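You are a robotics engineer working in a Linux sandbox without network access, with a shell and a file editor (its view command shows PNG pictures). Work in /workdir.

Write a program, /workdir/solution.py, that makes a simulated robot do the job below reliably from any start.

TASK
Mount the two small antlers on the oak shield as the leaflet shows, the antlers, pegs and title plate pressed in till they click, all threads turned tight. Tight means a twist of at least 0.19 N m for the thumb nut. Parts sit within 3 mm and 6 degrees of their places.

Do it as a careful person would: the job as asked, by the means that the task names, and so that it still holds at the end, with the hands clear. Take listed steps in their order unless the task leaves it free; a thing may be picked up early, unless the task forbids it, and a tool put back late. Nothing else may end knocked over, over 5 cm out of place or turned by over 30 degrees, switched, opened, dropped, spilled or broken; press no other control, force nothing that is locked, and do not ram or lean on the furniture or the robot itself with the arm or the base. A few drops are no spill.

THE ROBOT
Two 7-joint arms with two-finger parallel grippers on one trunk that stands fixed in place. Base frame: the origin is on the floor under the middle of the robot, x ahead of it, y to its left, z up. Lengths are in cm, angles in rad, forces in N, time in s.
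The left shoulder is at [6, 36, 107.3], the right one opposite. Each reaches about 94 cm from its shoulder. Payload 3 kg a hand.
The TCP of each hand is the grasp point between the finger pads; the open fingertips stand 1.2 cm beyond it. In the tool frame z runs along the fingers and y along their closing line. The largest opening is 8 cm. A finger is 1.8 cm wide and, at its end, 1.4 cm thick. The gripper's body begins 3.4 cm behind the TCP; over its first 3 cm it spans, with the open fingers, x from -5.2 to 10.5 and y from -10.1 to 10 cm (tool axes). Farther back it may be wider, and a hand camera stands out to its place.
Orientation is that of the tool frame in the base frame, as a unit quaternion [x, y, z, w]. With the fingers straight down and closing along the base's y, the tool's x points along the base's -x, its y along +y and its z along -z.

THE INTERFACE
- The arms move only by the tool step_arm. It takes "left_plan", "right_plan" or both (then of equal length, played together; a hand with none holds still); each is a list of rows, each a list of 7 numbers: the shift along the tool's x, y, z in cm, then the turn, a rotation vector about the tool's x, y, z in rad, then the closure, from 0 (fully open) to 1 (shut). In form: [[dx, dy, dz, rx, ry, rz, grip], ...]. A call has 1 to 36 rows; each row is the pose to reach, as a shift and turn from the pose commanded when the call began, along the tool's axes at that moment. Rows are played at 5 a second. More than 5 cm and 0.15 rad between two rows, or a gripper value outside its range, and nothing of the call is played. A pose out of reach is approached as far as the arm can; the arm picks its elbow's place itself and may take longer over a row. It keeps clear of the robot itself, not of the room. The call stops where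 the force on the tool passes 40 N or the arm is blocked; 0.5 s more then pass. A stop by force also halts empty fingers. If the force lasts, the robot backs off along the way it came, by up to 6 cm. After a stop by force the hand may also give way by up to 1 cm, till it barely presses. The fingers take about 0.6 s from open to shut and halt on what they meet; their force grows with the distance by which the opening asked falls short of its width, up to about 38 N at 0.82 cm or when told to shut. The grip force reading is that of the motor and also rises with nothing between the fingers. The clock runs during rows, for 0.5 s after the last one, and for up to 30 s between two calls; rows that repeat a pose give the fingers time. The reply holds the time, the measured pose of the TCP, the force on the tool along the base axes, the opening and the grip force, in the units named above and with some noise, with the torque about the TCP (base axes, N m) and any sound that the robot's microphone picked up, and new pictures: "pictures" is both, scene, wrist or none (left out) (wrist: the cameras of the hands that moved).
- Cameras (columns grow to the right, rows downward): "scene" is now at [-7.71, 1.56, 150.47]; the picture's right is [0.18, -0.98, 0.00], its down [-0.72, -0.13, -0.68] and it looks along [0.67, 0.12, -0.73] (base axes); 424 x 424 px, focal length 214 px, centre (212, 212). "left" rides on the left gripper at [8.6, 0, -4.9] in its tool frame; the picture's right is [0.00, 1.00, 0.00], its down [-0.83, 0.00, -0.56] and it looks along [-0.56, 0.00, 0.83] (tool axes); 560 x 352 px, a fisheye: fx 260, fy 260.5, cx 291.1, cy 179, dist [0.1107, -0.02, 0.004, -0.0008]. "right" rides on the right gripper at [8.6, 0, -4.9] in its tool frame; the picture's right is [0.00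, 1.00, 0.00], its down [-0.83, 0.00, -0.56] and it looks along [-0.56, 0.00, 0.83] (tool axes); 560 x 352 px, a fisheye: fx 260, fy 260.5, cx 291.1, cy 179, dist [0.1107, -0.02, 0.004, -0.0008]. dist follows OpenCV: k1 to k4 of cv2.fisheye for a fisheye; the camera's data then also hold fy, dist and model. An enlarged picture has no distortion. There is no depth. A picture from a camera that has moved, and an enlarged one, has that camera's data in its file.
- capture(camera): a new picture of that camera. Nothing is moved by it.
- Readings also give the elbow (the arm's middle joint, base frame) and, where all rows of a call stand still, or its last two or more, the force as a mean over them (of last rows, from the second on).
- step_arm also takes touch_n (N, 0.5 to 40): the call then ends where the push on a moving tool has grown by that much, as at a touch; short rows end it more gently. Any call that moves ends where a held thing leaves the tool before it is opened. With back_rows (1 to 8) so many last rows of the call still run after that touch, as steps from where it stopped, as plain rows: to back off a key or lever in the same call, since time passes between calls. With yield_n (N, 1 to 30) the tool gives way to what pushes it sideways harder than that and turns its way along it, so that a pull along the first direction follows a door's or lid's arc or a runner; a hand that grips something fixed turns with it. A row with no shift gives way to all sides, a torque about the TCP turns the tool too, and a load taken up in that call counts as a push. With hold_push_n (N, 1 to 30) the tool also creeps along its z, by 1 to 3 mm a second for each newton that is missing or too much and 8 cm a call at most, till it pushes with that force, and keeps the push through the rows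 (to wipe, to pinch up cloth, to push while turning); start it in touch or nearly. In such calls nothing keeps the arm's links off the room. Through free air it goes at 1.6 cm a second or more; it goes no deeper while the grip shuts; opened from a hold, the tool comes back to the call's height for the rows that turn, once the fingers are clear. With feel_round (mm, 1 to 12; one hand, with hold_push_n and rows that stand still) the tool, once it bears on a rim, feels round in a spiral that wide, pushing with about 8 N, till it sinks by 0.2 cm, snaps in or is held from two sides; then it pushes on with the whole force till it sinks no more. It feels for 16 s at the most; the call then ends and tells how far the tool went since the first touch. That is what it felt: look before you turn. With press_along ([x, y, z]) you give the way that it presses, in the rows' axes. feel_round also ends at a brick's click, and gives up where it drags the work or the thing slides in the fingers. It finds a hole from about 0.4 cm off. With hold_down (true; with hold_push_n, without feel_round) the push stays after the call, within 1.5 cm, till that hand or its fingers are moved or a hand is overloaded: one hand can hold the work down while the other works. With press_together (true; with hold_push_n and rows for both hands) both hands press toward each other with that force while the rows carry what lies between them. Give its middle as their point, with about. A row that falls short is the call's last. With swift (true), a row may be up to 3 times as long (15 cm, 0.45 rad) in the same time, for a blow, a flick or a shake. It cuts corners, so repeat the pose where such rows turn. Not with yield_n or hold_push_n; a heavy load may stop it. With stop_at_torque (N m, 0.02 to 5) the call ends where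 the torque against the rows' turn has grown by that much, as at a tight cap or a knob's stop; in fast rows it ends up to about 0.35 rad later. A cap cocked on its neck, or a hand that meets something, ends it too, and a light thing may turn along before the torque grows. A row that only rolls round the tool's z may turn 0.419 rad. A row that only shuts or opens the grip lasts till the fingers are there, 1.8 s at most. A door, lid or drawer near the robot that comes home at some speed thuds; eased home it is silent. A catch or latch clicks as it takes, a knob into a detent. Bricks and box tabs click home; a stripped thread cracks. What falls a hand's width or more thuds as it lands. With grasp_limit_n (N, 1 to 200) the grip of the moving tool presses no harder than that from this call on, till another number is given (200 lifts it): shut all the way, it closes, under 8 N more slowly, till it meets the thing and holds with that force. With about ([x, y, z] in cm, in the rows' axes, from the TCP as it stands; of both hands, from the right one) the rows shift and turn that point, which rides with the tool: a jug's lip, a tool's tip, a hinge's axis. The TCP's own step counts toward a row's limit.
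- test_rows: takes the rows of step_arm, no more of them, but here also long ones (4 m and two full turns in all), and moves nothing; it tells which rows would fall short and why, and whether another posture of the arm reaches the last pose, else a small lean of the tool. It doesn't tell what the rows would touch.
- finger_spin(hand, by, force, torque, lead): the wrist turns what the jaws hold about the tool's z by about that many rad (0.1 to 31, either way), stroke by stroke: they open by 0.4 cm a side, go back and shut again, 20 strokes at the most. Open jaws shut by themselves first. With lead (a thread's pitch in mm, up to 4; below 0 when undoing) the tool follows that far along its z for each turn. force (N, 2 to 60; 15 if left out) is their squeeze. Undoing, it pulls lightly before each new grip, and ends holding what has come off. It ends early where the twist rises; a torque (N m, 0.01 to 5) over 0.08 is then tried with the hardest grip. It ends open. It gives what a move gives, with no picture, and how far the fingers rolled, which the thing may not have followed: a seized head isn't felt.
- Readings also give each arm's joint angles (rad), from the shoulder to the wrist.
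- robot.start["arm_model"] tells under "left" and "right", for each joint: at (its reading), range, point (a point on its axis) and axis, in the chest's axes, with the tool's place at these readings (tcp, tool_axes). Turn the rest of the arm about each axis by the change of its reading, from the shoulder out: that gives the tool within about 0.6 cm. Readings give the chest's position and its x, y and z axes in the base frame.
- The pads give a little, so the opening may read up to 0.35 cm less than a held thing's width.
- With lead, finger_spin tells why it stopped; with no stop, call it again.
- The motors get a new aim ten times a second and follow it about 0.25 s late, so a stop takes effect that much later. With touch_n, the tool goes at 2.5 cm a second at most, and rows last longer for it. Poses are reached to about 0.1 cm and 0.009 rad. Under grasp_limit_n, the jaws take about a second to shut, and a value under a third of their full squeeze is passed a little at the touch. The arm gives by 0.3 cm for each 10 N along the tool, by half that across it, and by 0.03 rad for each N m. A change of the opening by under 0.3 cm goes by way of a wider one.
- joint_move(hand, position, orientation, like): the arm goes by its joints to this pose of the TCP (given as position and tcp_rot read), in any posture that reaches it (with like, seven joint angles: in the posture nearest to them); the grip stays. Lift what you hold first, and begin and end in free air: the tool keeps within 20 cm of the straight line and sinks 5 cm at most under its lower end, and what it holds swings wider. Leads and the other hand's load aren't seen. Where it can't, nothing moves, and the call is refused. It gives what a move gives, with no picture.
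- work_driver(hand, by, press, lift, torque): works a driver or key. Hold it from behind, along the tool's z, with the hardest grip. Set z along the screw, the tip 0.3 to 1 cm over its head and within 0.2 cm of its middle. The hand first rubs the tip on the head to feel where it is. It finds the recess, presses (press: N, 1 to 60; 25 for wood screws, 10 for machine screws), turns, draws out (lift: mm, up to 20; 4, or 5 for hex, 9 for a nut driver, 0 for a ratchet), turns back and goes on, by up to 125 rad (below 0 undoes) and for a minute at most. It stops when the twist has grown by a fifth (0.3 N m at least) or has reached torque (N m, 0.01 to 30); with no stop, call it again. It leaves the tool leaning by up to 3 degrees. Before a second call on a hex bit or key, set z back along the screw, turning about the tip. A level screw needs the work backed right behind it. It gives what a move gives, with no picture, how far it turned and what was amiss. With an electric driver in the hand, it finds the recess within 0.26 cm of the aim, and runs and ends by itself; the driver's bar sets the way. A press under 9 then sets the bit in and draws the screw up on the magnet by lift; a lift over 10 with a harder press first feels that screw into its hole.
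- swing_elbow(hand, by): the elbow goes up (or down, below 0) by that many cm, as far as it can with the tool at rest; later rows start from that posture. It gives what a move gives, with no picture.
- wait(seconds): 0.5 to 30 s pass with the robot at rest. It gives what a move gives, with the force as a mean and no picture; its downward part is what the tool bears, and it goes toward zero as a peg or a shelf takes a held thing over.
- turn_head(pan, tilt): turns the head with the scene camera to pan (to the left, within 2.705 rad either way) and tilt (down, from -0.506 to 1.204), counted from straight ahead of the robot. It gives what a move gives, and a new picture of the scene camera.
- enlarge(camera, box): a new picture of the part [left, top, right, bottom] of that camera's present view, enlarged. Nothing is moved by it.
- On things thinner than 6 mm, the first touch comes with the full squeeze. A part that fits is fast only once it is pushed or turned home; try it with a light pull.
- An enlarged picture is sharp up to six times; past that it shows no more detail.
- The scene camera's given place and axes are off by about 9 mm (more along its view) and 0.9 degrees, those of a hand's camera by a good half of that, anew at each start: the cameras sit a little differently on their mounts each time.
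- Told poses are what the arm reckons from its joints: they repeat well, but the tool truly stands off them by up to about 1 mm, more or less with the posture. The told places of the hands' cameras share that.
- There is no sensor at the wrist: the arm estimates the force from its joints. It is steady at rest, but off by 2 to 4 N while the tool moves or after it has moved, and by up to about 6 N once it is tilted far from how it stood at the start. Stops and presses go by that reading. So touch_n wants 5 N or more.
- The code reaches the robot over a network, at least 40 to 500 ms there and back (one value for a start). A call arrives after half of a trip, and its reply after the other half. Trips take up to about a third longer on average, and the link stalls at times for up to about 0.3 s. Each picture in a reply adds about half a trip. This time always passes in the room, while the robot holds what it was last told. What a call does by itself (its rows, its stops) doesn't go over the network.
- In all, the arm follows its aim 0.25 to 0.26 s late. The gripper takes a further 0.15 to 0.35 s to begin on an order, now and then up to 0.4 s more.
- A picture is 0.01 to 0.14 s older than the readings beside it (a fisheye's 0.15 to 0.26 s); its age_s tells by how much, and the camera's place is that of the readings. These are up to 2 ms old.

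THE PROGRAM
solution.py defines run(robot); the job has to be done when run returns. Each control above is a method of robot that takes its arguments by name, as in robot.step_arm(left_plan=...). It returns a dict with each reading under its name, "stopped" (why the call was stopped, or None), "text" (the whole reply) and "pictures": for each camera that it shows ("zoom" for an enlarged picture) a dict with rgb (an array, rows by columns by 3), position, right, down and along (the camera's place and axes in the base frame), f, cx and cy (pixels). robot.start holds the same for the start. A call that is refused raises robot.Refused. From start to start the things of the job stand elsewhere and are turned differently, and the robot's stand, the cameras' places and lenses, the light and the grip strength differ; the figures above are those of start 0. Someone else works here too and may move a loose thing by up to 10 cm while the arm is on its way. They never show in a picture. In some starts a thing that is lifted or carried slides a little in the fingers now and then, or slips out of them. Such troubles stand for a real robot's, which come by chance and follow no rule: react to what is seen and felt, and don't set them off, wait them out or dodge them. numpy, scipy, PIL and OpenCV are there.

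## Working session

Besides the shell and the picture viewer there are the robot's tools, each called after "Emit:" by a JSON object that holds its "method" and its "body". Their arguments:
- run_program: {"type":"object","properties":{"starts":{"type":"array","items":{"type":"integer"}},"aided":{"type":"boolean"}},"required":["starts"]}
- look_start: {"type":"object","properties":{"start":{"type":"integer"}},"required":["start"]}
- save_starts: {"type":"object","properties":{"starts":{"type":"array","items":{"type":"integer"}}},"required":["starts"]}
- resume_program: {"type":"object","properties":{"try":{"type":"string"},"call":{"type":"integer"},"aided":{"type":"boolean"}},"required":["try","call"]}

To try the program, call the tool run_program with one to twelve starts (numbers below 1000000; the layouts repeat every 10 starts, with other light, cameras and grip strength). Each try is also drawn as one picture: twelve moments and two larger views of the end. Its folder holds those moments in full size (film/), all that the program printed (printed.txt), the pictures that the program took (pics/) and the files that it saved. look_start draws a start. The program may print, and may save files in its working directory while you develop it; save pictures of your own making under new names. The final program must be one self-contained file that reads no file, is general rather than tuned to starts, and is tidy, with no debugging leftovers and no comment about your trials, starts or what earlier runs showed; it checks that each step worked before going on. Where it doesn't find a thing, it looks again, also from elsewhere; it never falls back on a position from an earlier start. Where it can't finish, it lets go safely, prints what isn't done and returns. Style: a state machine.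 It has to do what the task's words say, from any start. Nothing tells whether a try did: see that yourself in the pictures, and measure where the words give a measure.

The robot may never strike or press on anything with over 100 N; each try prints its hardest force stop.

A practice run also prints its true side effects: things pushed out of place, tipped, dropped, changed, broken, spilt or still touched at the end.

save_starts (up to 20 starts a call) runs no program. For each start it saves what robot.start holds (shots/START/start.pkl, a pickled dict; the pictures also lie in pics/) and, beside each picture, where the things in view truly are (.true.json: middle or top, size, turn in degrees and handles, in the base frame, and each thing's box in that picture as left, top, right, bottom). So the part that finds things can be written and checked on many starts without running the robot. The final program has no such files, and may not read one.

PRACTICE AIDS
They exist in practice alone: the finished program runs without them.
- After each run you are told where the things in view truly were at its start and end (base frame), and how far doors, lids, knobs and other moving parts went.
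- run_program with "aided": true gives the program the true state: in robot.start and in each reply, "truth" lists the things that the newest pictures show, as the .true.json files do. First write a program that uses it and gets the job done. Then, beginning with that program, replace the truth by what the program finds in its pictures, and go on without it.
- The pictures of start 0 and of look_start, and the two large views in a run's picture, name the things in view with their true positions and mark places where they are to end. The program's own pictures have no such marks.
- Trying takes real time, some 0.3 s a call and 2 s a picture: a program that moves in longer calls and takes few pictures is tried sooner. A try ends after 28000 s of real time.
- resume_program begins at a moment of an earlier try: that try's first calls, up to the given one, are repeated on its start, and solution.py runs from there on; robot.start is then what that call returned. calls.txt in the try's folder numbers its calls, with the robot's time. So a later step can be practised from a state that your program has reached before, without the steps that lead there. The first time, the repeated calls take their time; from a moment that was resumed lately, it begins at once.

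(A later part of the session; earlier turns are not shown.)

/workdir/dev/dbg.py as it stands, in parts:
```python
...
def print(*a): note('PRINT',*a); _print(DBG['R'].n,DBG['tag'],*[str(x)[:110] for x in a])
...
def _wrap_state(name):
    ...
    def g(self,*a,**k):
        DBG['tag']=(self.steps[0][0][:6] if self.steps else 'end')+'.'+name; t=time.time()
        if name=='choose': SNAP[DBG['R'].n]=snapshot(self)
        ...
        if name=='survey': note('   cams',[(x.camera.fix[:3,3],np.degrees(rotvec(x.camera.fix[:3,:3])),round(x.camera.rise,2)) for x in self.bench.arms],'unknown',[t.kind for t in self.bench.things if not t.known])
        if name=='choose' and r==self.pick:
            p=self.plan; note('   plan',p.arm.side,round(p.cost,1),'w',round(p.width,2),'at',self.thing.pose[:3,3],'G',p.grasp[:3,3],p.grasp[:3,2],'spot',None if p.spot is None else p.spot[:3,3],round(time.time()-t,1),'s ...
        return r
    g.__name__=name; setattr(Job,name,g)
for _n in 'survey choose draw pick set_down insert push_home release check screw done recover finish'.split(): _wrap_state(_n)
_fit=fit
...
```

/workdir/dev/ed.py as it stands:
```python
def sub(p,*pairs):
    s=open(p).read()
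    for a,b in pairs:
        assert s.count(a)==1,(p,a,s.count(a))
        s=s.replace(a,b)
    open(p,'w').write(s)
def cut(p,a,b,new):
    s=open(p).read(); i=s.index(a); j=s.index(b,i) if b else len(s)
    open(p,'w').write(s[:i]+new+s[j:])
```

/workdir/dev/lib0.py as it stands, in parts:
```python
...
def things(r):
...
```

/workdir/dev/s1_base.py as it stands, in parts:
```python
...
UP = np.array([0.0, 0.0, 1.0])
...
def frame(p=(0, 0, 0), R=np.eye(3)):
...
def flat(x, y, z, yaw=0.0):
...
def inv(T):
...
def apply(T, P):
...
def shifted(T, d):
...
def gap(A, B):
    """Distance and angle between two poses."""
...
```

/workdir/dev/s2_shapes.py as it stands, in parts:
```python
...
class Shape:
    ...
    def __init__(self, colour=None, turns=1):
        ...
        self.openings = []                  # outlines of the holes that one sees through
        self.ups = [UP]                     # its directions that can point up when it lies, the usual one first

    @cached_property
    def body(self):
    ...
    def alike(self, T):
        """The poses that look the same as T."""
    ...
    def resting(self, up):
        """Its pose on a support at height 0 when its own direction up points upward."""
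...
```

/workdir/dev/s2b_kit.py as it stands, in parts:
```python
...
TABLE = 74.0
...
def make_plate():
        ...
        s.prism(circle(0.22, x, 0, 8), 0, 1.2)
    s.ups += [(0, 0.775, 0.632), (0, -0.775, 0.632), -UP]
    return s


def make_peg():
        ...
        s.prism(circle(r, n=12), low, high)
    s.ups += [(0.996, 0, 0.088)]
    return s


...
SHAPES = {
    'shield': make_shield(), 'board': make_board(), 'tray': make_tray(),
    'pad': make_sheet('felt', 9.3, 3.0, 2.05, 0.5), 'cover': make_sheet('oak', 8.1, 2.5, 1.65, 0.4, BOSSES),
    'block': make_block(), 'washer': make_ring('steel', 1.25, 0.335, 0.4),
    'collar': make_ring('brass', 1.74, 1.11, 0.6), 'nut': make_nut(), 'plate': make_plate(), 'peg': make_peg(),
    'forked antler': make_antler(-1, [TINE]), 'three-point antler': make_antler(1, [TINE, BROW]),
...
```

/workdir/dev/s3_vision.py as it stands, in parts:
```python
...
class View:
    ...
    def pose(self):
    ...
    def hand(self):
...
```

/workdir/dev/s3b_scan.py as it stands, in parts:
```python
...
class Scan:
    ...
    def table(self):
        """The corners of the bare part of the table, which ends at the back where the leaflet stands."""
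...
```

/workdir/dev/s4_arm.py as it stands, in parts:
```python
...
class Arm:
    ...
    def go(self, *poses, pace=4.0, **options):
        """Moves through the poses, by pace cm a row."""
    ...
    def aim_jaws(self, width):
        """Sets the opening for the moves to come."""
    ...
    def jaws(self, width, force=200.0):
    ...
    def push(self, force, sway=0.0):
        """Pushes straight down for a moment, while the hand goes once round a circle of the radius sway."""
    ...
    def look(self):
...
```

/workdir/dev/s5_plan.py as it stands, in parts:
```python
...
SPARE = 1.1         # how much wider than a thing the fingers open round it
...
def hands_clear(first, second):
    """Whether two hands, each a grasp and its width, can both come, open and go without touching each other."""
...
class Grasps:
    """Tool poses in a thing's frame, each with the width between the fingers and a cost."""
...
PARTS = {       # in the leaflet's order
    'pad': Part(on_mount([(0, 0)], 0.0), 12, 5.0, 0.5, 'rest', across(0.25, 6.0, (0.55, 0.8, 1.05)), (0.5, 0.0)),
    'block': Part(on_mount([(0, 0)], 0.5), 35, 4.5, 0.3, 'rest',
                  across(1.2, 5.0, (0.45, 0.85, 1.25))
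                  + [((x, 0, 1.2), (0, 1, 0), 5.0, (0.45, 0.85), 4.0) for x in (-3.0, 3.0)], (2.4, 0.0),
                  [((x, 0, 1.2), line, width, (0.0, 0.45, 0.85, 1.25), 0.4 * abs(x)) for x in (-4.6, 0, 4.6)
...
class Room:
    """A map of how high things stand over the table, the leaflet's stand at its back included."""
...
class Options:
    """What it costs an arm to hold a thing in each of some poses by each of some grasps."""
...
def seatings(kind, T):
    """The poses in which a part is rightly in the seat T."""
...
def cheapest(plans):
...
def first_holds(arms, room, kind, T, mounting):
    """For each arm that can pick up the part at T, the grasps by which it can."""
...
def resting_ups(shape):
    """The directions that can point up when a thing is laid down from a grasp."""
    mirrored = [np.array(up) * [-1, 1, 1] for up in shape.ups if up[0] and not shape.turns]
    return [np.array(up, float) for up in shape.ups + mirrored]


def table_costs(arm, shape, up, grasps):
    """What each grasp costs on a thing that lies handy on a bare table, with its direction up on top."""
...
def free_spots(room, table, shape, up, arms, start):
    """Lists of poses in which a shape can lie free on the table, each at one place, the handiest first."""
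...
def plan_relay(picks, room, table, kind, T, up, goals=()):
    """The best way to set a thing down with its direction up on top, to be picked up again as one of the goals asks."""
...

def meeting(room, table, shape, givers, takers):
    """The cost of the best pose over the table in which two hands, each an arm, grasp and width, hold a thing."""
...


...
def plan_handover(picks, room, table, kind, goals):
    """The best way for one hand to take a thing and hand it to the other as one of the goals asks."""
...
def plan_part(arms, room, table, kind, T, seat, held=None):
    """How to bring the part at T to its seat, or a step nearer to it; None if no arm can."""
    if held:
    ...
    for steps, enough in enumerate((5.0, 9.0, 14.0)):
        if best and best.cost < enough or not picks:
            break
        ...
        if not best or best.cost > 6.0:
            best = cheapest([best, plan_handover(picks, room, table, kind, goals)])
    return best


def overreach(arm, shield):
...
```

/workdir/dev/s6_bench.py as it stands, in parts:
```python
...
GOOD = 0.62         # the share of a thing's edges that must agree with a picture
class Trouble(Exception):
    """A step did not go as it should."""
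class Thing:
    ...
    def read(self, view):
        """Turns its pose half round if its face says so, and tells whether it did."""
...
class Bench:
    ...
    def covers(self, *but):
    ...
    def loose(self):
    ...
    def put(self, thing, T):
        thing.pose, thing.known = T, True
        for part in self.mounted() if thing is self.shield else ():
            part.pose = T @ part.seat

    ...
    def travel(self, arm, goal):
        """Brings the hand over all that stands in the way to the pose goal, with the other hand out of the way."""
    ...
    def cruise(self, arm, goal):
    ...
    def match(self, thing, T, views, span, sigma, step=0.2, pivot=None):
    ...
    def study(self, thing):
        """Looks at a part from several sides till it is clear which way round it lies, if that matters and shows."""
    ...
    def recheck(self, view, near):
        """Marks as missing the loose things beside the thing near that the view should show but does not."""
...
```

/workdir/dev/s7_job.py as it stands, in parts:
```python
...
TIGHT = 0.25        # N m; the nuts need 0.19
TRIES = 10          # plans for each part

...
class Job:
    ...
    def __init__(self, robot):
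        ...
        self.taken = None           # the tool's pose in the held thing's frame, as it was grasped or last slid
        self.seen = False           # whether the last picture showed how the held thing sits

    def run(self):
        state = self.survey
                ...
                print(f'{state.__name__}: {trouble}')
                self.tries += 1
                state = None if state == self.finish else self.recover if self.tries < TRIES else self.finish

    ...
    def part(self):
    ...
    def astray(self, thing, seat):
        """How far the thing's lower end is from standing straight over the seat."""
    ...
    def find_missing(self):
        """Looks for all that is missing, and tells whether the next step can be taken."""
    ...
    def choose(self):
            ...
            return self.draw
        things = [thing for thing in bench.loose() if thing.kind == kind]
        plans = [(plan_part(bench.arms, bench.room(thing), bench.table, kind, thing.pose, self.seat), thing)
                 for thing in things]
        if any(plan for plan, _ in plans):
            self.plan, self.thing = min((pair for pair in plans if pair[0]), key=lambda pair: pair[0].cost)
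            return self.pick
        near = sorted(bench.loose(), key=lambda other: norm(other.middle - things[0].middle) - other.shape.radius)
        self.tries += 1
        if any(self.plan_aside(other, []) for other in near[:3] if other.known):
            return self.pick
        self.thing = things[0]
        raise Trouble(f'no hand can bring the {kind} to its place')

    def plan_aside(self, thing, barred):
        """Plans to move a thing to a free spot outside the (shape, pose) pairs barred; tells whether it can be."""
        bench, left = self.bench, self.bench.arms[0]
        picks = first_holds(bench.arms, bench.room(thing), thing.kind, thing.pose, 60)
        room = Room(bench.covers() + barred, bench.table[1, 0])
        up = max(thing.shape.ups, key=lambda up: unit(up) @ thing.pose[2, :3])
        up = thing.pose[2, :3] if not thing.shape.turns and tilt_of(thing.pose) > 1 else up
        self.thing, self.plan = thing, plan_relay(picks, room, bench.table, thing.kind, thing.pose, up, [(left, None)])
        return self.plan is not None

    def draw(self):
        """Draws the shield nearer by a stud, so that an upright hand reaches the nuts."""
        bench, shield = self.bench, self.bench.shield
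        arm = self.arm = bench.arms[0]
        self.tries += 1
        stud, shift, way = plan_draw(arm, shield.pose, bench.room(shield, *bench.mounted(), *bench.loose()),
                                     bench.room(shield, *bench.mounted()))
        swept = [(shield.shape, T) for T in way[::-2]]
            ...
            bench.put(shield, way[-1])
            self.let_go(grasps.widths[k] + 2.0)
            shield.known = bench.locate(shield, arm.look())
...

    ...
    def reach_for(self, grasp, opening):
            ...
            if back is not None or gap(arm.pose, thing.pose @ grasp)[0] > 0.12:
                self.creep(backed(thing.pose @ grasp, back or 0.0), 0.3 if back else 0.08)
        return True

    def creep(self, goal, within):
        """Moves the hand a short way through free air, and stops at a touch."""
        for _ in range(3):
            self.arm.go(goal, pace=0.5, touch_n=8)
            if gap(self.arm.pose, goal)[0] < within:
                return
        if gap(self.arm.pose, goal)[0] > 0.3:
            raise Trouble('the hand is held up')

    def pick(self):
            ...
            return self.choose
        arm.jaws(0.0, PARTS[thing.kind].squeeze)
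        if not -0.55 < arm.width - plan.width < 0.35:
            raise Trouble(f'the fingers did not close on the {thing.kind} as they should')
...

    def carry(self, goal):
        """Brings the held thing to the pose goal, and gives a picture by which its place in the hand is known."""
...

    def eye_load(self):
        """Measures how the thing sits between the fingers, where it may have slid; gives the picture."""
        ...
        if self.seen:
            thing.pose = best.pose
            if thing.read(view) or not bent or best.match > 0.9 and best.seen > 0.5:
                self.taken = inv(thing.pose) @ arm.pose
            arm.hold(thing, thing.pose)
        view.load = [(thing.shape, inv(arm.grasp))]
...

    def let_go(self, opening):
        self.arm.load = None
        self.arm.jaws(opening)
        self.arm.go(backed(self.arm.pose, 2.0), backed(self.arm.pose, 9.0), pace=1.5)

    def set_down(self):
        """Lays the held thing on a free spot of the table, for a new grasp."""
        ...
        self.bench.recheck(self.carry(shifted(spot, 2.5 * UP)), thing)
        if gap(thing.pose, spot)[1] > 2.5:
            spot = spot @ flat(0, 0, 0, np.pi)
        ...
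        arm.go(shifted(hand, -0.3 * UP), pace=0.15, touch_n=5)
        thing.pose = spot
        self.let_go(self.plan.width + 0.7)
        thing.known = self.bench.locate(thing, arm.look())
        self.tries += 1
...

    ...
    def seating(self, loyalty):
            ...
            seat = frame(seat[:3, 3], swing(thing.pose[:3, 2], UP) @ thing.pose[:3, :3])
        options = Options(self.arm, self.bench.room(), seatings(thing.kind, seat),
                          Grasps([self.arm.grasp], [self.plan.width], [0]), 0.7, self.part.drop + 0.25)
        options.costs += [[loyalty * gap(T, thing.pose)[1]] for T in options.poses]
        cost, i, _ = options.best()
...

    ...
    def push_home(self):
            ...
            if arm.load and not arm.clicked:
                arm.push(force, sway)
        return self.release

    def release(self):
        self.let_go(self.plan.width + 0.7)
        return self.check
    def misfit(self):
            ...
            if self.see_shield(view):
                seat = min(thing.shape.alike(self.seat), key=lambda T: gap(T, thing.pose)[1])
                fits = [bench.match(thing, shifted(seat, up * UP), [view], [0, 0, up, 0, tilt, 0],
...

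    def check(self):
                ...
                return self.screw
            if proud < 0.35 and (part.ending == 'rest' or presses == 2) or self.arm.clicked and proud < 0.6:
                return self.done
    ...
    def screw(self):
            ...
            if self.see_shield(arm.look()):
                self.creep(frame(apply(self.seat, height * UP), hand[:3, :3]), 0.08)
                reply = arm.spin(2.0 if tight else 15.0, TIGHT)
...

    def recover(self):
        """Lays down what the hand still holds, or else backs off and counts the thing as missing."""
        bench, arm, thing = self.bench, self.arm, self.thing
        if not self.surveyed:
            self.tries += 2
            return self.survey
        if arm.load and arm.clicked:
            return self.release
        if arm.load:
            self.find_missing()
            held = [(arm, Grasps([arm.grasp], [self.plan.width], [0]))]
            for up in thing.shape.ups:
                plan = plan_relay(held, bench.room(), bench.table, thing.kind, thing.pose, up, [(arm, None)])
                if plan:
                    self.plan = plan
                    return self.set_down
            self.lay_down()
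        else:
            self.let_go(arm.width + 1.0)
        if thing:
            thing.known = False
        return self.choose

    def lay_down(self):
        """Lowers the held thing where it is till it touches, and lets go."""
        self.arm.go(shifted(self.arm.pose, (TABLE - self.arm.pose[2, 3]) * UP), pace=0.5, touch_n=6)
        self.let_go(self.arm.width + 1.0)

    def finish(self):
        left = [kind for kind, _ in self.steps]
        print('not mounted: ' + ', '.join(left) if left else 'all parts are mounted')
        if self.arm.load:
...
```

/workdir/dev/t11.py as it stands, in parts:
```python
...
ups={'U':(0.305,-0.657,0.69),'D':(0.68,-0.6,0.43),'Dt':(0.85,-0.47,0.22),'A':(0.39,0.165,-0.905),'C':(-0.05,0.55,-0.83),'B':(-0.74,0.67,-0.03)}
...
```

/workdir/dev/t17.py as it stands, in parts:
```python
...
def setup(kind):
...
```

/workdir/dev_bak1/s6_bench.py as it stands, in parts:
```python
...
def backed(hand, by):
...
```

```bash
cd /workdir/dev; rm -rf ../dev_bak2; cp -r ../dev ../dev_bak2; cat > e1.py <<'EOF'
from ed import *
sub('s2_shapes.py',("""the usual one first
""","""the usual one first
        self.stands = True                  # whether it can stand on the bare table in the usual way
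"""))
sub('s2b_kit.py',("""    s.ups += [(0, 0.775, 0.632), (0, -0.775, 0.632), -UP]
""","""    s.ups += [(0, 0.775, 0.632), (0, -0.775, 0.632), -UP]
    s.stands = False
"""),("""    s.ups += [(0.996, 0, 0.088)]
""","""    s.ups += [(0.996, 0, 0.088)]
    s.stands = False
"""))
sub('s5_plan.py',("for up in shape.ups + mirrored]","for up in shape.ups[not shape.stands:] + mirrored]"),
("""def meeting(room""",'''def plan_down(picks, room, table, kind, T):
    """The best way to set a thing down anywhere and anyhow."""
    return cheapest(plan_relay(picks, room, table, kind, T, up) for up in resting_ups(SHAPES[kind]))


def meeting(room'''),
("""plan_handover(picks, room, table, kind, goals)])
    return best""","""plan_handover(picks, room, table, kind, goals)])
        if held and not best and not steps and SHAPES[kind].stands:
            return plan_relay(picks, room, table, kind, T, resting_ups(SHAPES[kind])[0]) or best
    return best"""))
sub('s5_plan.py',("""            return plan_relay(picks, room, table, kind, T, resting_ups(SHAPES[kind])[0]) or best
""","""            best = plan_relay(picks, room, table, kind, T, resting_ups(SHAPES[kind])[0])
"""),("if best and best.cost < enough or not picks:","if best and (best.cost < enough or held) or not picks:"))
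sub('s6_bench.py',("""        thing.pose, thing.known = T, True
""","""        sunk = TABLE - np.percentile(apply(T, thing.shape.body)[:, 2], 3)
        thing.pose, thing.known = shifted(T, max(sunk, 0) * UP), True
"""))
sub('s7_job.py',("TRIES = 10 ","TRIES = 20 "),
("""        self.seen = False           # whether the last picture showed how the held thing sits
""","""        self.seen = False           # whether the last picture showed how the held thing sits
        self.failed = None          # the state in which something last went wrong
"""),
("""                self.tries += 1
                state = None if""","""                self.failed, self.tries = state, self.tries + 1
                state = None if"""))
cut('s7_job.py',"        things = [thing for thing in bench.loose() if thing.kind == kind]\n","    def draw(self):",'''        things = [thing for thing in bench.loose() if thing.kind == kind]
        for thing in things:
            bench.study(thing)
        plans = [(self.route(thing), thing) for thing in things]
        if any(plan for plan, _ in plans):
            self.plan, self.thing = min((pair for pair in plans if pair[0]), key=lambda pair: pair[0].cost)
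            return self.pick
        self.tries += 1
        for thing in things:
            others = [other for other in bench.loose() if other.known and other is not thing]
            for other in sorted(others, key=lambda other: norm(other.middle - thing.middle) - other.shape.radius)[:2]:
                if self.route(thing, other) and self.plan_aside(other, [(other.shape, other.pose)]):
                    return self.pick
        self.thing = things[0]
        raise Trouble(f'no hand can bring the {kind} to its place')

    def route(self, thing, *absent, held=None):
        """A plan for the next step of the thing toward its seat, as if the things absent were not there."""
        bench = self.bench
        return plan_part(bench.arms, bench.room(thing, *absent), bench.table, thing.kind, thing.pose, self.seat, held)

    def plan_aside(self, thing, barred):
        """Plans to move a thing to a free spot outside the (shape, pose) pairs barred; tells whether it can be."""
        bench = self.bench
        picks = first_holds(bench.arms, bench.room(thing), thing.kind, thing.pose, False)
        room = Room(bench.covers() + barred, bench.table[1, 0])
        self.thing, self.plan = thing, plan_down(picks, room, bench.table, thing.kind, thing.pose)
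        return self.plan is not None

''')
cut('s7_job.py',"        arm.jaws(0.0, PARTS[thing.kind].squeeze)\n","    def carry(self",'''        self.close_on(arm, thing.pose, plan)
        return self.onward()

    def close_on(self, arm, T, plan):
        """Shuts the arm's fingers on the thing, which stands at T, and goes over to that plan."""
        thing = self.thing
        arm.jaws(0.0, PARTS[thing.kind].squeeze)
        if not -0.55 < arm.width - plan.width < 0.35:
            raise Trouble(f'the fingers did not close on the {thing.kind} as they should')
        off = (inv(arm.pose) @ T @ plan.grasp)[1, 3]
        arm.hold(thing, shifted(T, -off * arm.pose[:3, 1]))
        self.arm, self.plan, self.taken, self.seen, arm.clicked = arm, plan, arm.grasp, True, False

    @property
    def hold(self):
        return self.arm, Grasps([self.arm.grasp], [self.plan.width], [0])

    def onward(self):
        """The state in which the plan goes on, once the thing is in the hand."""
        return self.hand_over if self.plan.then else self.insert if self.plan.spot is None else self.set_down

''')
cut('s7_job.py',"    def set_down(self):","        if gap(thing.pose, spot)[1] > 2.5:",'''    def hand_over(self):
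        """Holds the thing out to the other hand, which looks at it, takes it and goes on."""
        bench, giver, thing, plan, then = self.bench, self.arm, self.thing, self.plan, self.plan.then
        taker, self.tries = then.arm, self.tries + 1
        bench.travel(giver, plan.spot @ plan.grasp)
        self.eye_load()
        T = min(thing.shape.alike(thing.pose), key=lambda T: gap(T, plan.spot)[1])
        if not self.seen or not hands_clear((inv(T) @ giver.pose, plan.width), (then.grasp, then.width)):
            raise Trouble(f'the other hand cannot get at the {thing.kind}')
        taker.aim_jaws(then.width + SPARE)
        bench.cruise(taker, backed(T @ then.grasp, 14.0))
        try:
            for back in (7.0, 3.0):
                self.creep(taker, backed(T @ then.grasp, back), 0.3)
                best = bench.match(thing, T, [taker.look()], [0.3, 0.3, 0.3, 0, 0, 0], [0.2] * 3 + [0.03] * 3, 0.12)
                T = best.pose if best.match > GOOD else T
            self.creep(taker, T @ then.grasp, 0.08)
            self.close_on(taker, T, then)
        except Trouble:
            self.let_go(taker, then.width + SPARE, 14.0)
            raise
        thing.pose = thing.pose if gap(T, thing.pose)[1] < 1 else T
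        self.let_go(giver, plan.width + SPARE, 14.0)
        return self.go_on

    def go_on(self):
        """Plans anew for a thing that is in the hand."""
        self.eye_load()
        plan = self.seen and self.thing.kind == self.steps[0][0] and self.route(self.thing, held=self.hold)
        if not plan:
            raise Trouble(f'as it is held, the {self.thing.kind} gets no nearer to its place')
        self.plan = plan
        return self.onward()

    def set_down(self):
        """Lays the held thing on a free spot of the table, for a new grasp."""
        arm, thing, spot = self.arm, self.thing, self.plan.spot
        self.bench.recheck(self.carry(shifted(spot, (2.5 if self.seen else 2.5 + thing.shape.radius) * UP)), thing)
''')
sub('s7_job.py',("        thing.pose = thing.pose if gap(T, thing.pose)[1] < 1 else T\n",""),
('''    def let_go(self, opening):
        self.arm.load = None
        self.arm.jaws(opening)
        self.arm.go(backed(self.arm.pose, 2.0), backed(self.arm.pose, 9.0), pace=1.5)
''','''    def let_go(self, arm, opening, back=9.0):
        arm.load = None
        arm.jaws(opening)
        arm.go(backed(arm.pose, 2.0), backed(arm.pose, back), pace=1.5)
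'''),
("            self.let_go(grasps.widths[k] + 2.0)","            self.let_go(arm, grasps.widths[k] + 2.0)"),
("""        thing.pose = spot
        self.let_go(self.plan""","""        thing.pose = spot
        self.let_go(arm, self.plan"""),
("""        self.let_go(self.plan.width + 0.7)
        return self.check""","""        self.let_go(self.arm, self.plan.width + 0.7)
        return self.check"""),
("self.creep(backed(thing.pose @ grasp","self.creep(arm, backed(thing.pose @ grasp"),
("self.creep(frame(apply(","self.creep(arm, frame(apply("),
('''    def creep(self, goal, within):
        """Moves the hand a short way through free air, and stops at a touch."""
        for _ in range(3):
            self.arm.go(goal, pace=0.5, touch_n=8)
            if gap(self.arm.pose, goal)[0] < within:
                return
        if gap(self.arm.pose, goal)[0] > 0.3:
''','''    def creep(self, arm, goal, within):
        """Moves the hand a short way through free air, and stops at a touch."""
        for _ in range(3):
            arm.go(goal, pace=0.5, touch_n=8)
            if gap(arm.pose, goal)[0] < within:
                return
        if gap(arm.pose, goal)[0] > 0.3:
'''),
("""        options = Options(self.arm, self.bench.room(), seatings(thing.kind, seat),
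                          Grasps([self.arm.grasp], [self.plan.width], [0]), 0.7, self.part.drop + 0.25)
""","""        options = Options(self.arm, self.bench.room(), seatings(thing.kind, seat), self.hold[1], 0.7, self.part.drop + 0.25)
"""),
("""                arm.push(force, sway)
        return self.release
""","""                arm.push(force, sway)
        if arm.load and not arm.clicked and not self.part.top:
            raise Trouble(f'the {self.thing.kind} does not click')
        return self.release
"""),
("seat = min(thing.shape.alike(self.seat), key","seat = min(seatings(thing.kind, self.seat), key"),
("""                    thing.pose = best.pose
                    return (apply(""","""                    thing.pose = best.pose
                    if thing.read(view):
                        break
                    return (apply("""),
("if proud < 0.35 and (part.ending == 'rest' or presses == 2) or self.arm.clicked and proud < 0.6:","if proud < (0.35 if part.ending == 'rest' else 0.6 if self.arm.clicked else -np.inf):"),
)
cut('s7_job.py',"    def recover(self):","    def finish(self):",'''    def recover(self):
        """Tries again with what the hand still holds, or lays it down; else backs off and counts the thing as missing."""
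        bench, arm, thing = self.bench, self.arm, self.thing
        if not self.surveyed:
            self.tries += 4
            return self.survey
        mounting = self.failed in (self.insert, self.push_home)
        if mounting and (arm.clicked or not arm.load and self.astray(thing, self.seat) < 1.0):
            return self.release
        if arm.load:
            self.find_missing()
            if self.seen and self.failed != self.go_on and self.tries % 2:
                return self.go_on
            plan = plan_down([self.hold], bench.room(), bench.table, thing.kind, thing.pose)
            if plan:
                self.plan = plan
                return self.set_down
            self.lay_down()
        else:
            self.let_go(arm, arm.width + 1.0)
        if thing:
            thing.known = False
        return self.choose

    def lay_down(self):
        """Lowers the held thing where it is till it touches, and lets go."""
        arm = self.arm
        arm.go(shifted(arm.pose, (TABLE - arm.pose[2, 3]) * UP), pace=0.5, touch_n=6)
        self.let_go(arm, arm.width + 1.0)

''')
sub('dbg.py',("pick set_down insert","pick hand_over go_on set_down insert"),("if name=='choose' and r==self.pick:","if name=='choose' and r==self.pick or name=='go_on':"),("'spot',None if","'HAND' if p.then else '','spot',None if"))
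EOF
python3 e1.py && python3 mk.py && timeout 500 python3 t17.py block,peg,plate 0.3 2>&1 | cut -c1-330
```

```text
block 358 0.0
   [0. 0. 1.] (82, 52) l seat c0.4 G[-0.   0.   1.6] 0s
   [0. 0. 1.] (76, -24) r relay c7.1 G[-0.4  0.   2.4] 0s | -> [0. 0. 1.] [80.  5.] lean 19 | l seat c1.8 G[-0.2  0.   2. ] 0s
   [0 1 0] (82, 52) l hand c10.4 G[-5.1  1.1  1.2] 2s | at [67. -6. 85.] leans 48 48 G[0.1 0.  1.6] | r hand c11.2 G[0.1 0.  1.6] 5s | at [65.  0. 91.] leans 69 69 G[-4.6  0.   1.2] | l hand c6.5 G[-4.6  0.   1.2] 2s | at [69.  8. 87.] leans 70 70 G[0.1 0.  1.6] | r hand c11.2 G[0.1 0.  1.6] 5s | at [69.  8. 92.] leans 70 70 G[-
   [0 1 0] (76, -24) r hand c8.9 G[-4.8  0.4  1.2] 0s | at [ 70. -10.  84.] leans 48 48 G[0.3 0.  2.4] | l seat c0.6 G[0.3 0.  2.4] 0s
   [ 0 -1  0] (82, 52) l hand c10.2 G[-0.2 -0.4  1.2] 2s | at [65. -6. 84.] leans 49 49 G[4.8 0.  1.6] | r hand c32.7 G[4.8 0.  1.6] 2s | at [ 62. -13.  81.] leans 37 37 G[-5.6  0.   2. ] | l relay c5.4 G[-5.6  0.   2. ] 0s | -> [0. 0. 1.] [73. 70.] lean 50 | l seat c0.0 G[0.  0.  1.6] 0s
   [ 0 -1  0] (76, -24) r hand c8.9 G[-4.8 -0.4  1.2] 0s | at [ 63. -10.  84.] leans 48 48 G[0.3 0.  2.4] | l seat c0.6 G[0.3 0.  2.4] 0s
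   [-0. -0. -1.] (82, 52) l hand c8.8 G[4.6 0.  1.2] 2s | at [68. -8. 91.] leans 80 80 G[0.1 0.  1.6] | r hand c11.1 G[0.1 0.  1.6] 5s | at [64.  8. 92.] leans 67 67 G[-4.6  0.   1.2] | l hand c6.5 G[-4.6  0.   1.2] 2s | at [69.  8. 87.] leans 70 70 G[0.1 0.  1.6] | r hand c11.2 G[0.1 0.  1.6] 5s | at [69.  8. 92.] leans 70 70 G
   [-0. -0. -1.] (76, -24) r hand c7.1 G[4.6 0.  1.2] 0s | at [63.  8. 87.] leans 81 81 G[-0.1  0.   1.6] | l seat c0.4 G[-0.1  0.   1.6] 0s
peg 518 0.0
   [0. 0. 1.] (82, 52) l seat c0.0 G[-0.   0.   5.1] 1s
   [0. 0. 1.] (76, -24) r relay c9.6 G[0.3 0.  5.3] 4s | -> [1.  0.  0.1] [85.  5.] lean 44 | l seat c3.1 G[-0.3  0.   5.3] 0s
   [1.  0.  0.1] (82, 52) l seat c3.4 G[-0.3  0.   5.3] 0s
   [1.  0.  0.1] (76, -24) r relay c7.2 G[0.1 0.  5. ] 1s | -> [1.  0.  0.1] [75. -5.] lean 5 | l seat c3.7 G[-0.6  0.   5.6] 0s
plate 1122 0.0
   [0. 0. 1.] (82, 52) l seat c2.9 G[ 0.  -0.3  2.5] 0s
   [0. 0. 1.] (76, -24) r relay c5.5 G[ 0.  -0.3  2.1] 0s | -> [ 0.  -0.8  0.6] [ 75. -12.] lean 25 | l seat c1.7 G[ 0.  -0.4  2.4] 0s
   [0.  0.8 0.6] (82, 52) l relay c7.2 G[-0.   0.8  2.1] 0s | -> [0.  0.8 0.6] [80. 53.] lean 0 | l seat c2.5 G[-0.   0.2  2.5] 0s
   [0.  0.8 0.6] (76, -24) r relay c6.8 G[-0.   0.5  1.9] 0s | -> [0.  0.8 0.6] [ 75. -12.] lean 0 | l seat c4.0 G[-0.   0.3  2.5] 0s
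   [ 0.  -0.8  0.6] (82, 52) NONE 0s
   [ 0.  -0.8  0.6] (76, -24) r relay c4.5 G[ 0.  -0.5  1.9] 0s | -> [ 0.  -0.8  0.6] [ 75. -12.] lean 0 | l seat c1.7 G[ 0.  -0.4  2.4] 0s
   [-0. -0. -1.] (82, 52) l hand c8.4 G[0.  0.  0.4] 1s | at [69. -7. 86.] leans 62 62 G[ 0.  -0.6  1.9] | r relay c4.5 G[ 0.  -0.6  1.9] 0s | -> [ 0.  -0.8  0.6] [75. -7.] lean 4 | l seat c1.6 G[ 0.  -0.4  2.4] 0s
   [-0. -0. -1.] (76, -24) r hand c5.9 G[0.  0.  0.4] 0s | at [64.  7. 90.] leans 87 87 G[ 0.  -0.1  2.5] | l seat c0.1 G[ 0.  -0.1  2.5] 0s
```

```bash
cd /workdir/dev; cat > t18.py <<'EOF'
exec(open('t17.py').read().split('for kind in sys')[0])
kind='block'; sh=SHAPES[kind]; b=setup(kind); th=[t for t in b.things if t.kind==kind][0]; seat=b.shield.pose@PARTS[kind].seats[0]
T=flat(82,52,74,0.3)@sh.resting((0,1,0)); T=shifted(T,(np.r_[82,52,0]-apply(T,sh.middle))*[1,1,0])
p=plan_part(b.arms,b.room(th),b.table,kind,T,seat)
print(p.then.grasp,p.then.width)
held=(p.then.arm,Grasps([p.then.grasp],[p.then.width],[0]))
print(table_costs(held[0],sh,UP,held[1]))
print(plan_relay([held],b.room(th),b.table,kind,p.spot,UP))
n=0
for poses in free_spots(b.room(th),b.table,sh,UP,{held[0]},p.spot):
    n+=1
    if n<8: print(poses[0][:3,3],len(poses),Options(held[0],b.room(th),poses,held[1],0.7,0.15).best())
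print(n,b.table,[(t.kind,t.pose[:2,3].round()) for t in b.things if t.known])
EOF
python3 t18.py
```

```text
[[ 0.966  0.    -0.259  0.116]
 [ 0.    -1.     0.     0.   ]
 [-0.259 -0.    -0.966  1.635]
 [ 0.     0.     0.     1.   ]] 5.0
[0.204]
None
[80.5  5.2 74. ] 6 (np.float64(inf), np.int64(0), np.int64(0))
[83.   2.7 74. ] 2 (np.float64(inf), np.int64(0), np.int64(0))
[80.5  7.7 74. ] 6 (np.float64(inf), np.int64(0), np.int64(0))
[83.   5.2 74. ] 12 (np.float64(inf), np.int64(0), np.int64(0))
[83.   7.7 74. ] 2 (np.float64(inf), np.int64(0), np.int64(0))
[88.  27.7 74. ] 2 (np.float64(inf), np.int64(0), np.int64(0))
[88.  30.2 74. ] 2 (np.float64(inf), np.int64(0), np.int64(0))
72 [[ 54.  -18.8]
 [ 98.   79.6]] [('shield', array([71., 29.])), ('board', array([66., -2.])), ('block', array([78., 61.])), ('forked antler', array([87., 60.])), ('three-point antler', array([ 83., -12.])), ('pad', array([77., 29.])), ('cover', array([69., 57.])), ('tray', array([64., 56.])), ('plate', array([90., 14.])), ('collar', array([ 62., -11.])), ('collar', array([63., -4.])), ('nut', array([56., -7.])), ('nut', array([76., -6.])), ('washer', array([63.,  2.])), ('washer', array([63.,  8.])), ('peg', array([76., 14.])), ('peg', array([63., 14.])), ('peg', array([55., 23.]))]
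```

```bash
cd /workdir; python3 dev/mk.py
```

```text
(no output)
```

Emit:
{"method": "run_program", "body": {"starts": [30,31,32,33,34], "aided": true}}

```text
start 30: the program ran to its end; ended at 2522 s after 671 calls; force stops 0; side effects: none; picture: runs/027_start30/film.png
truly, at the start (base frame, cm): oak shield middle [70.2, 26.6, 77.5], turned 88.0 degrees; backing pad middle [61.8, 58.6, 75.8], turned -95.0 degrees; walnut block middle [78.9, 53.0, 75.7], turned -88.0 degrees; leather cover middle [70.8, 57.9, 75.8], turned -95.0 degrees; thick washer middle [64.1, 8.4, 76.5], turned -179.0 degrees; thick washer middle [64.2, 2.6, 76.5], turned -179.0 degrees; brass collar middle [64.3, -4.1, 76.6], turned -179.0 degrees; brass collar middle [64.4, -10.9, 76.6], turned -179.0 degrees; thumb nut middle [86.4, 33.6, 74.8], turned 99.0 degrees; thumb nut middle [89.4, 14.2, 74.8], turned -11.0 degrees; forked antler middle [91.3, 53.3, 74.9], turned -172.0 degrees; three-point antler middle [87.3, -5.3, 74.8], turned -8.0 degrees; title plate middle [58.5, -7.2, 74.8], turned -83.0 degrees; hanging peg middle [79.0, 8.6, 76.9], turned -63.0 degrees; hanging peg middle [56.9, 9.5, 76.9], turned -14.0 degrees; hanging peg middle [76.8, -10.3, 76.9], turned -6.0 degrees
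truly, at the end (base frame, cm): oak shield middle [71.0, 26.5, 77.5], turned 89.0 degrees; backing pad middle [65.6, 26.5, 76.2], turned -91.0 degrees; walnut block middle [65.6, 26.5, 78.2], turned 89.0 degrees; leather cover middle [65.6, 26.5, 79.1], turned -91.0 degrees; thick washer middle [65.6, 32.6, 79.5], turned 155.0 degrees; thick washer middle [65.4, 20.4, 79.5], turned -172.0 degrees; brass collar middle [64.5, -4.0, 76.6], turned -174.0 degrees; brass collar middle [64.4, -10.9, 76.6], turned -179.0 degrees; thumb nut middle [78.1, 47.1, 75.2], turned -1.0 degrees; thumb nut middle [65.5, 20.3, 80.5], turned -131.0 degrees; forked antler middle [91.3, 53.3, 74.9], turned -172.0 degrees; three-point antler middle [87.3, -5.3, 74.8], turned -8.0 degrees; title plate middle [58.5, -7.2, 74.8], turned -83.0 degrees; hanging peg middle [79.0, 8.6, 76.9], turned -63.0 degrees; hanging peg middle [56.9, 9.5, 76.9], turned -14.0 degrees; ribbed rest middle [66.3, 58.3, 74.8], turned -95.0 degrees
148 nut.insert insert: stopped in row 12 (left hand): the held thing left the tool; the commanded pose is now the measured on
164 nut.insert insert: stopped in row 8 (left hand): the held thing left the tool; the commanded pose is now the measured one
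285 nut.hand_over hand_over: the other hand cannot get at the nut
346 nut.screw screw: the nut does not come tight
366 nut.insert insert: stopped in row 4 (left hand): the held thing left the tool; the commanded pose is now the measured one
400 nut.screw screw: the nut does not come tight
420 nut.insert insert: stopped in row 5 (left hand): the held thing left the tool; the commanded pose is now the measured one
670 nut.finish not mounted: nut, collar, collar, plate, peg, peg, peg, forked antler, three-point antler
real 3097 pics 245

start 31: the program ran to its end; ended at 2266 s after 767 calls; force stops 0; side effects: none; picture: runs/027_start31/film.png
truly, at the start (base frame, cm): oak shield middle [81.3, 17.2, 77.5], turned -87.0 degrees; backing pad middle [61.1, 41.3, 75.8], turned -87.0 degrees; walnut block middle [78.4, 42.3, 75.7], turned -86.0 degrees; leather cover middle [70.0, 41.7, 75.8], turned -87.0 degrees; thick washer middle [63.1, -2.5, 76.5], turned 180.0 degrees; thick washer middle [63.1, -8.3, 76.5], turned 180.0 degrees; brass collar middle [63.1, -15.0, 76.6], turned 180.0 degrees; brass collar middle [63.1, -21.8, 76.6], turned 180.0 degrees; thumb nut middle [64.0, 24.1, 74.8], turned 166.0 degrees; thumb nut middle [82.3, -2.3, 74.8], turned 9.0 degrees; forked antler middle [91.3, 43.3, 74.9], turned -172.0 degrees; three-point antler middle [87.3, -15.3, 74.8], turned -8.0 degrees; title plate middle [74.4, -21.2, 75.0], turned 26.0 degrees; hanging peg middle [58.1, 1.2, 76.9], turned -157.0 degrees; hanging peg middle [69.6, -27.2, 76.9], turned -122.0 degrees; hanging peg middle [74.4, -1.8, 76.9], turned 162.0 degrees
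truly, at the end (base frame, cm): oak shield middle [77.3, 22.9, 77.7], turned -107.0 degrees; backing pad middle [82.5, 21.2, 76.3], turned -107.0 degrees; walnut block middle [82.6, 21.2, 78.3], turned -108.0 degrees; leather cover middle [82.6, 21.2, 79.2], turned -107.0 degrees; thick washer middle [80.8, 15.4, 79.6], turned 166.0 degrees; thick washer middle [84.4, 27.2, 79.6], turned -164.0 degrees; brass collar middle [83.3, 23.4, 79.7], turned -168.0 degrees; brass collar middle [82.0, 19.1, 79.7], turned -169.0 degrees; thumb nut middle [84.5, 27.2, 80.6], turned 122.0 degrees; thumb nut middle [80.8, 15.3, 80.6], turned -22.0 degrees; forked antler middle [90.2, 24.6, 83.2], turned -107.0 degrees; three-point antler middle [87.0, 14.1, 83.2], turned -107.0 degrees; title plate middle [76.5, 23.2, 75.9], turned -107.0 degrees; hanging peg middle [74.9, 30.1, 77.9], turned -141.0 degrees; hanging peg middle [69.8, 25.3, 78.0], turned -138.0 degrees; hanging peg middle [71.3, 18.3, 77.9], turned 162.0 degrees
219 nut.screw screw: the nut does not come tight
239 nut.insert insert: stopped in row 5 (left hand): the held thing left the tool; the commanded pose is now the measured one
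478 peg.insert insert: the peg does not go into its place
525 peg.insert insert: the peg does not go into its place
614 peg.insert insert: the peg cannot be brought over its place
643 peg.insert insert: the peg cannot be brought over its place
766 end.finish all parts are mounted
real 3271 pics 242

start 32: the program ran to its end; ended at 1921 s after 715 calls; force stops 0; side effects: none; picture: runs/027_start32/film.png
truly, at the start (base frame, cm): oak shield middle [71.6, 24.2, 77.5], turned -85.0 degrees; backing pad middle [62.4, 57.1, 75.8], turned -94.0 degrees; walnut block middle [79.4, 61.0, 75.7], turned 90.0 degrees; leather cover middle [71.4, 56.5, 75.8], turned -94.0 degrees; thick washer middle [62.7, 5.5, 76.5], turned -179.0 degrees; thick washer middle [62.7, -0.3, 76.5], turned -179.0 degrees; brass collar middle [62.8, -7.0, 76.6], turned -179.0 degrees; brass collar middle [62.9, -13.8, 76.6], turned -179.0 degrees; thumb nut middle [54.8, 28.0, 74.8], turned -35.0 degrees; thumb nut middle [56.3, 6.2, 74.8], turned -26.0 degrees; forked antler middle [91.3, 53.3, 74.9], turned -172.0 degrees; three-point antler middle [87.3, -5.3, 74.8], turned -8.0 degrees; title plate middle [74.0, -12.3, 74.8], turned 111.0 degrees; hanging peg middle [56.3, -2.8, 76.9], turned -50.0 degrees; hanging peg middle [90.2, 9.7, 76.9], turned 150.0 degrees; hanging peg middle [74.7, 3.2, 76.9], turned 133.0 degrees
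truly, at the end (base frame, cm): oak shield middle [71.1, 24.2, 77.5], turned -83.0 degrees; backing pad middle [76.5, 24.7, 76.2], turned -83.0 degrees; walnut block middle [76.6, 24.8, 78.2], turned -83.0 degrees; leather cover middle [76.6, 24.7, 79.1], turned -83.0 degrees; thick washer middle [75.8, 31.0, 79.5], turned -155.0 degrees; thick washer middle [77.3, 18.7, 79.5], turned -123.0 degrees; brass collar middle [62.8, -7.0, 76.6], turned -179.0 degrees; brass collar middle [62.9, -13.8, 76.6], turned -179.0 degrees; thumb nut middle [75.9, 31.0, 80.5], turned -44.0 degrees; thumb nut middle [75.4, 31.4, 82.1], turned 2.0 degrees; forked antler middle [91.3, 53.3, 74.9], turned -172.0 degrees; three-point antler middle [87.3, -5.3, 74.8], turned -8.0 degrees; title plate middle [74.0, -12.3, 74.8], turned 111.0 degrees; hanging peg middle [56.3, -2.8, 76.9], turned -50.0 degrees; hanging peg middle [90.2, 9.7, 76.9], turned 150.0 degrees; hanging peg middle [74.7, 3.2, 76.9], turned 133.0 degrees
188 nut.screw screw: the nut does not come tight
197 nut.choose choose: no hand can bring the nut to its place
258 nut.insert insert: the nut does not go into its place
317 nut.insert insert: the nut does not go into its place
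373 nut.insert insert: the nut does not go into its place
429 nut.insert insert: the nut does not go into its place
485 nut.insert insert: the nut does not go into its place
540 nut.insert insert: the nut does not go into its place
599 nut.insert insert: the nut does not go into its place
654 nut.insert insert: the nut does not go into its place
711 nut.insert insert: the nut does not go into its place
711 nut.finish not mounted: nut, nut, collar, collar, plate, peg, peg, peg, forked antler, three-point antler
real 3607 pics 210

start 33: the program ran to its end; ended at 1687 s after 463 calls; force stops 0; side effects: none; picture: runs/027_start33/film.png
truly, at the start (base frame, cm): oak shield middle [71.6, 29.3, 77.5], turned -92.0 degrees; backing pad middle [60.1, 55.2, 75.8], turned -81.0 degrees; walnut block middle [78.3, 61.0, 75.7], turned 86.0 degrees; leather cover middle [69.0, 56.6, 75.8], turned -81.0 degrees; thick washer middle [63.2, 7.9, 76.5], turned 177.0 degrees; thick washer middle [63.0, 2.1, 76.5], turned 177.0 degrees; brass collar middle [62.7, -4.6, 76.6], turned 177.0 degrees; brass collar middle [62.3, -11.4, 76.6], turned 177.0 degrees; thumb nut middle [75.9, -5.6, 74.8], turned -81.0 degrees; thumb nut middle [56.0, -7.4, 74.8], turned 151.0 degrees; forked antler middle [91.3, 53.3, 74.9], turned -172.0 degrees; three-point antler middle [87.3, -5.3, 74.8], turned -8.0 degrees; title plate middle [90.2, 13.6, 74.8], turned -47.0 degrees; hanging peg middle [62.9, 13.7, 76.9], turned -108.0 degrees; hanging peg middle [55.4, 23.2, 76.9], turned 119.0 degrees; hanging peg middle [76.4, 13.9, 76.9], turned 106.0 degrees
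truly, at the end (base frame, cm): oak shield middle [71.2, 29.5, 77.5], turned -95.0 degrees; backing pad middle [76.8, 29.0, 76.2], turned -95.0 degrees; walnut block middle [76.7, 29.0, 78.2], turned -96.0 degrees; leather cover middle [76.7, 29.0, 79.1], turned -96.0 degrees; thick washer middle [76.1, 22.9, 79.5], turned -175.0 degrees; thick washer middle [77.2, 35.2, 79.5], turned -161.0 degrees; brass collar middle [76.4, 26.7, 79.6], turned -166.0 degrees; brass collar middle [77.0, 31.3, 79.6], turned -154.0 degrees; thumb nut middle [76.1, 22.9, 80.5], turned -111.0 degrees; thumb nut middle [77.3, 35.2, 80.5], turned 103.0 degrees; forked antler middle [91.3, 53.3, 74.9], turned -172.0 degrees; three-point antler middle [87.3, -5.3, 74.8], turned -8.0 degrees; title plate middle [65.6, -10.2, 76.3], turned 107.0 degrees; hanging peg middle [62.9, 13.7, 76.9], turned -108.0 degrees; hanging peg middle [55.4, 23.2, 76.9], turned 119.0 degrees; hanging peg middle [76.4, 13.9, 76.9], turned 106.0 degrees
331 plate.hand_over hand_over: the hand is held up
345 plate.hand_over hand_over: the hand is held up
359 plate.hand_over hand_over: the hand is held up
373 plate.hand_over hand_over: the hand is held up
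387 plate.hand_over hand_over: the hand is held up
401 plate.hand_over hand_over: the hand is held up
415 plate.hand_over hand_over: the hand is held up
429 plate.hand_over hand_over: the hand is held up
443 plate.hand_over hand_over: the hand is held up
457 plate.hand_over hand_over: the hand is held up
457 plate.finish not mounted: plate, peg, peg, peg, forked antler, three-point antler
real 2515 pics 131

start 34: the program ran to its end; ended at 1144 s after 395 calls; force stops 0; side effects: none; picture: runs/027_start34/film.png
truly, at the start (base frame, cm): oak shield middle [75.2, 22.7, 77.5], turned 173.0 degrees; backing pad middle [58.6, 48.5, 75.8], turned -90.0 degrees; walnut block middle [76.7, 48.4, 75.7], turned -99.0 degrees; leather cover middle [67.6, 48.5, 75.8], turned -90.0 degrees; thick washer middle [63.5, 3.2, 76.5], turned 179.0 degrees; thick washer middle [63.4, -2.6, 76.5], turned 179.0 degrees; brass collar middle [63.2, -9.3, 76.6], turned 179.0 degrees; brass collar middle [63.1, -16.1, 76.6], turned 179.0 degrees; thumb nut middle [93.3, 24.7, 74.8], turned -96.0 degrees; thumb nut middle [76.3, -11.5, 74.8], turned -134.0 degrees; forked antler middle [91.3, 48.3, 74.9], turned -172.0 degrees; three-point antler middle [87.3, -10.3, 74.8], turned -8.0 degrees; title plate middle [68.9, -14.7, 75.6], turned -91.0 degrees; hanging peg middle [92.8, 12.1, 76.9], turned -25.0 degrees; hanging peg middle [55.4, -4.8, 76.9], turned 154.0 degrees; hanging peg middle [61.4, -22.8, 76.9], turned -119.0 degrees
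truly, at the end (base frame, cm): oak shield middle [74.7, 22.7, 77.5], turned 172.0 degrees; backing pad middle [73.9, 17.3, 76.2], turned -8.0 degrees; walnut block middle [73.9, 17.3, 78.2], turned 172.0 degrees; leather cover middle [73.9, 17.3, 79.1], turned -8.0 degrees; thick washer middle [80.0, 16.4, 79.5], turned -158.0 degrees; thick washer middle [67.8, 18.2, 79.5], turned -113.0 degrees; brass collar middle [76.1, 17.1, 79.6], turned -151.0 degrees; brass collar middle [71.6, 17.7, 79.6], turned -136.0 degrees; thumb nut middle [67.8, 18.1, 80.5], turned 158.0 degrees; thumb nut middle [80.0, 16.4, 80.5], turned -68.0 degrees; forked antler middle [78.5, 10.4, 83.3], turned 172.0 degrees; three-point antler middle [67.6, 11.9, 83.3], turned 172.0 degrees; title plate middle [74.8, 23.5, 75.7], turned 172.0 degrees; hanging peg middle [75.8, 30.6, 77.6], turned -115.0 degrees; hanging peg middle [81.5, 26.2, 77.6], turned -176.0 degrees; hanging peg middle [69.2, 28.0, 77.6], turned -119.0 degrees
394 end.finish all parts are mounted
real 1825 pics 131
```

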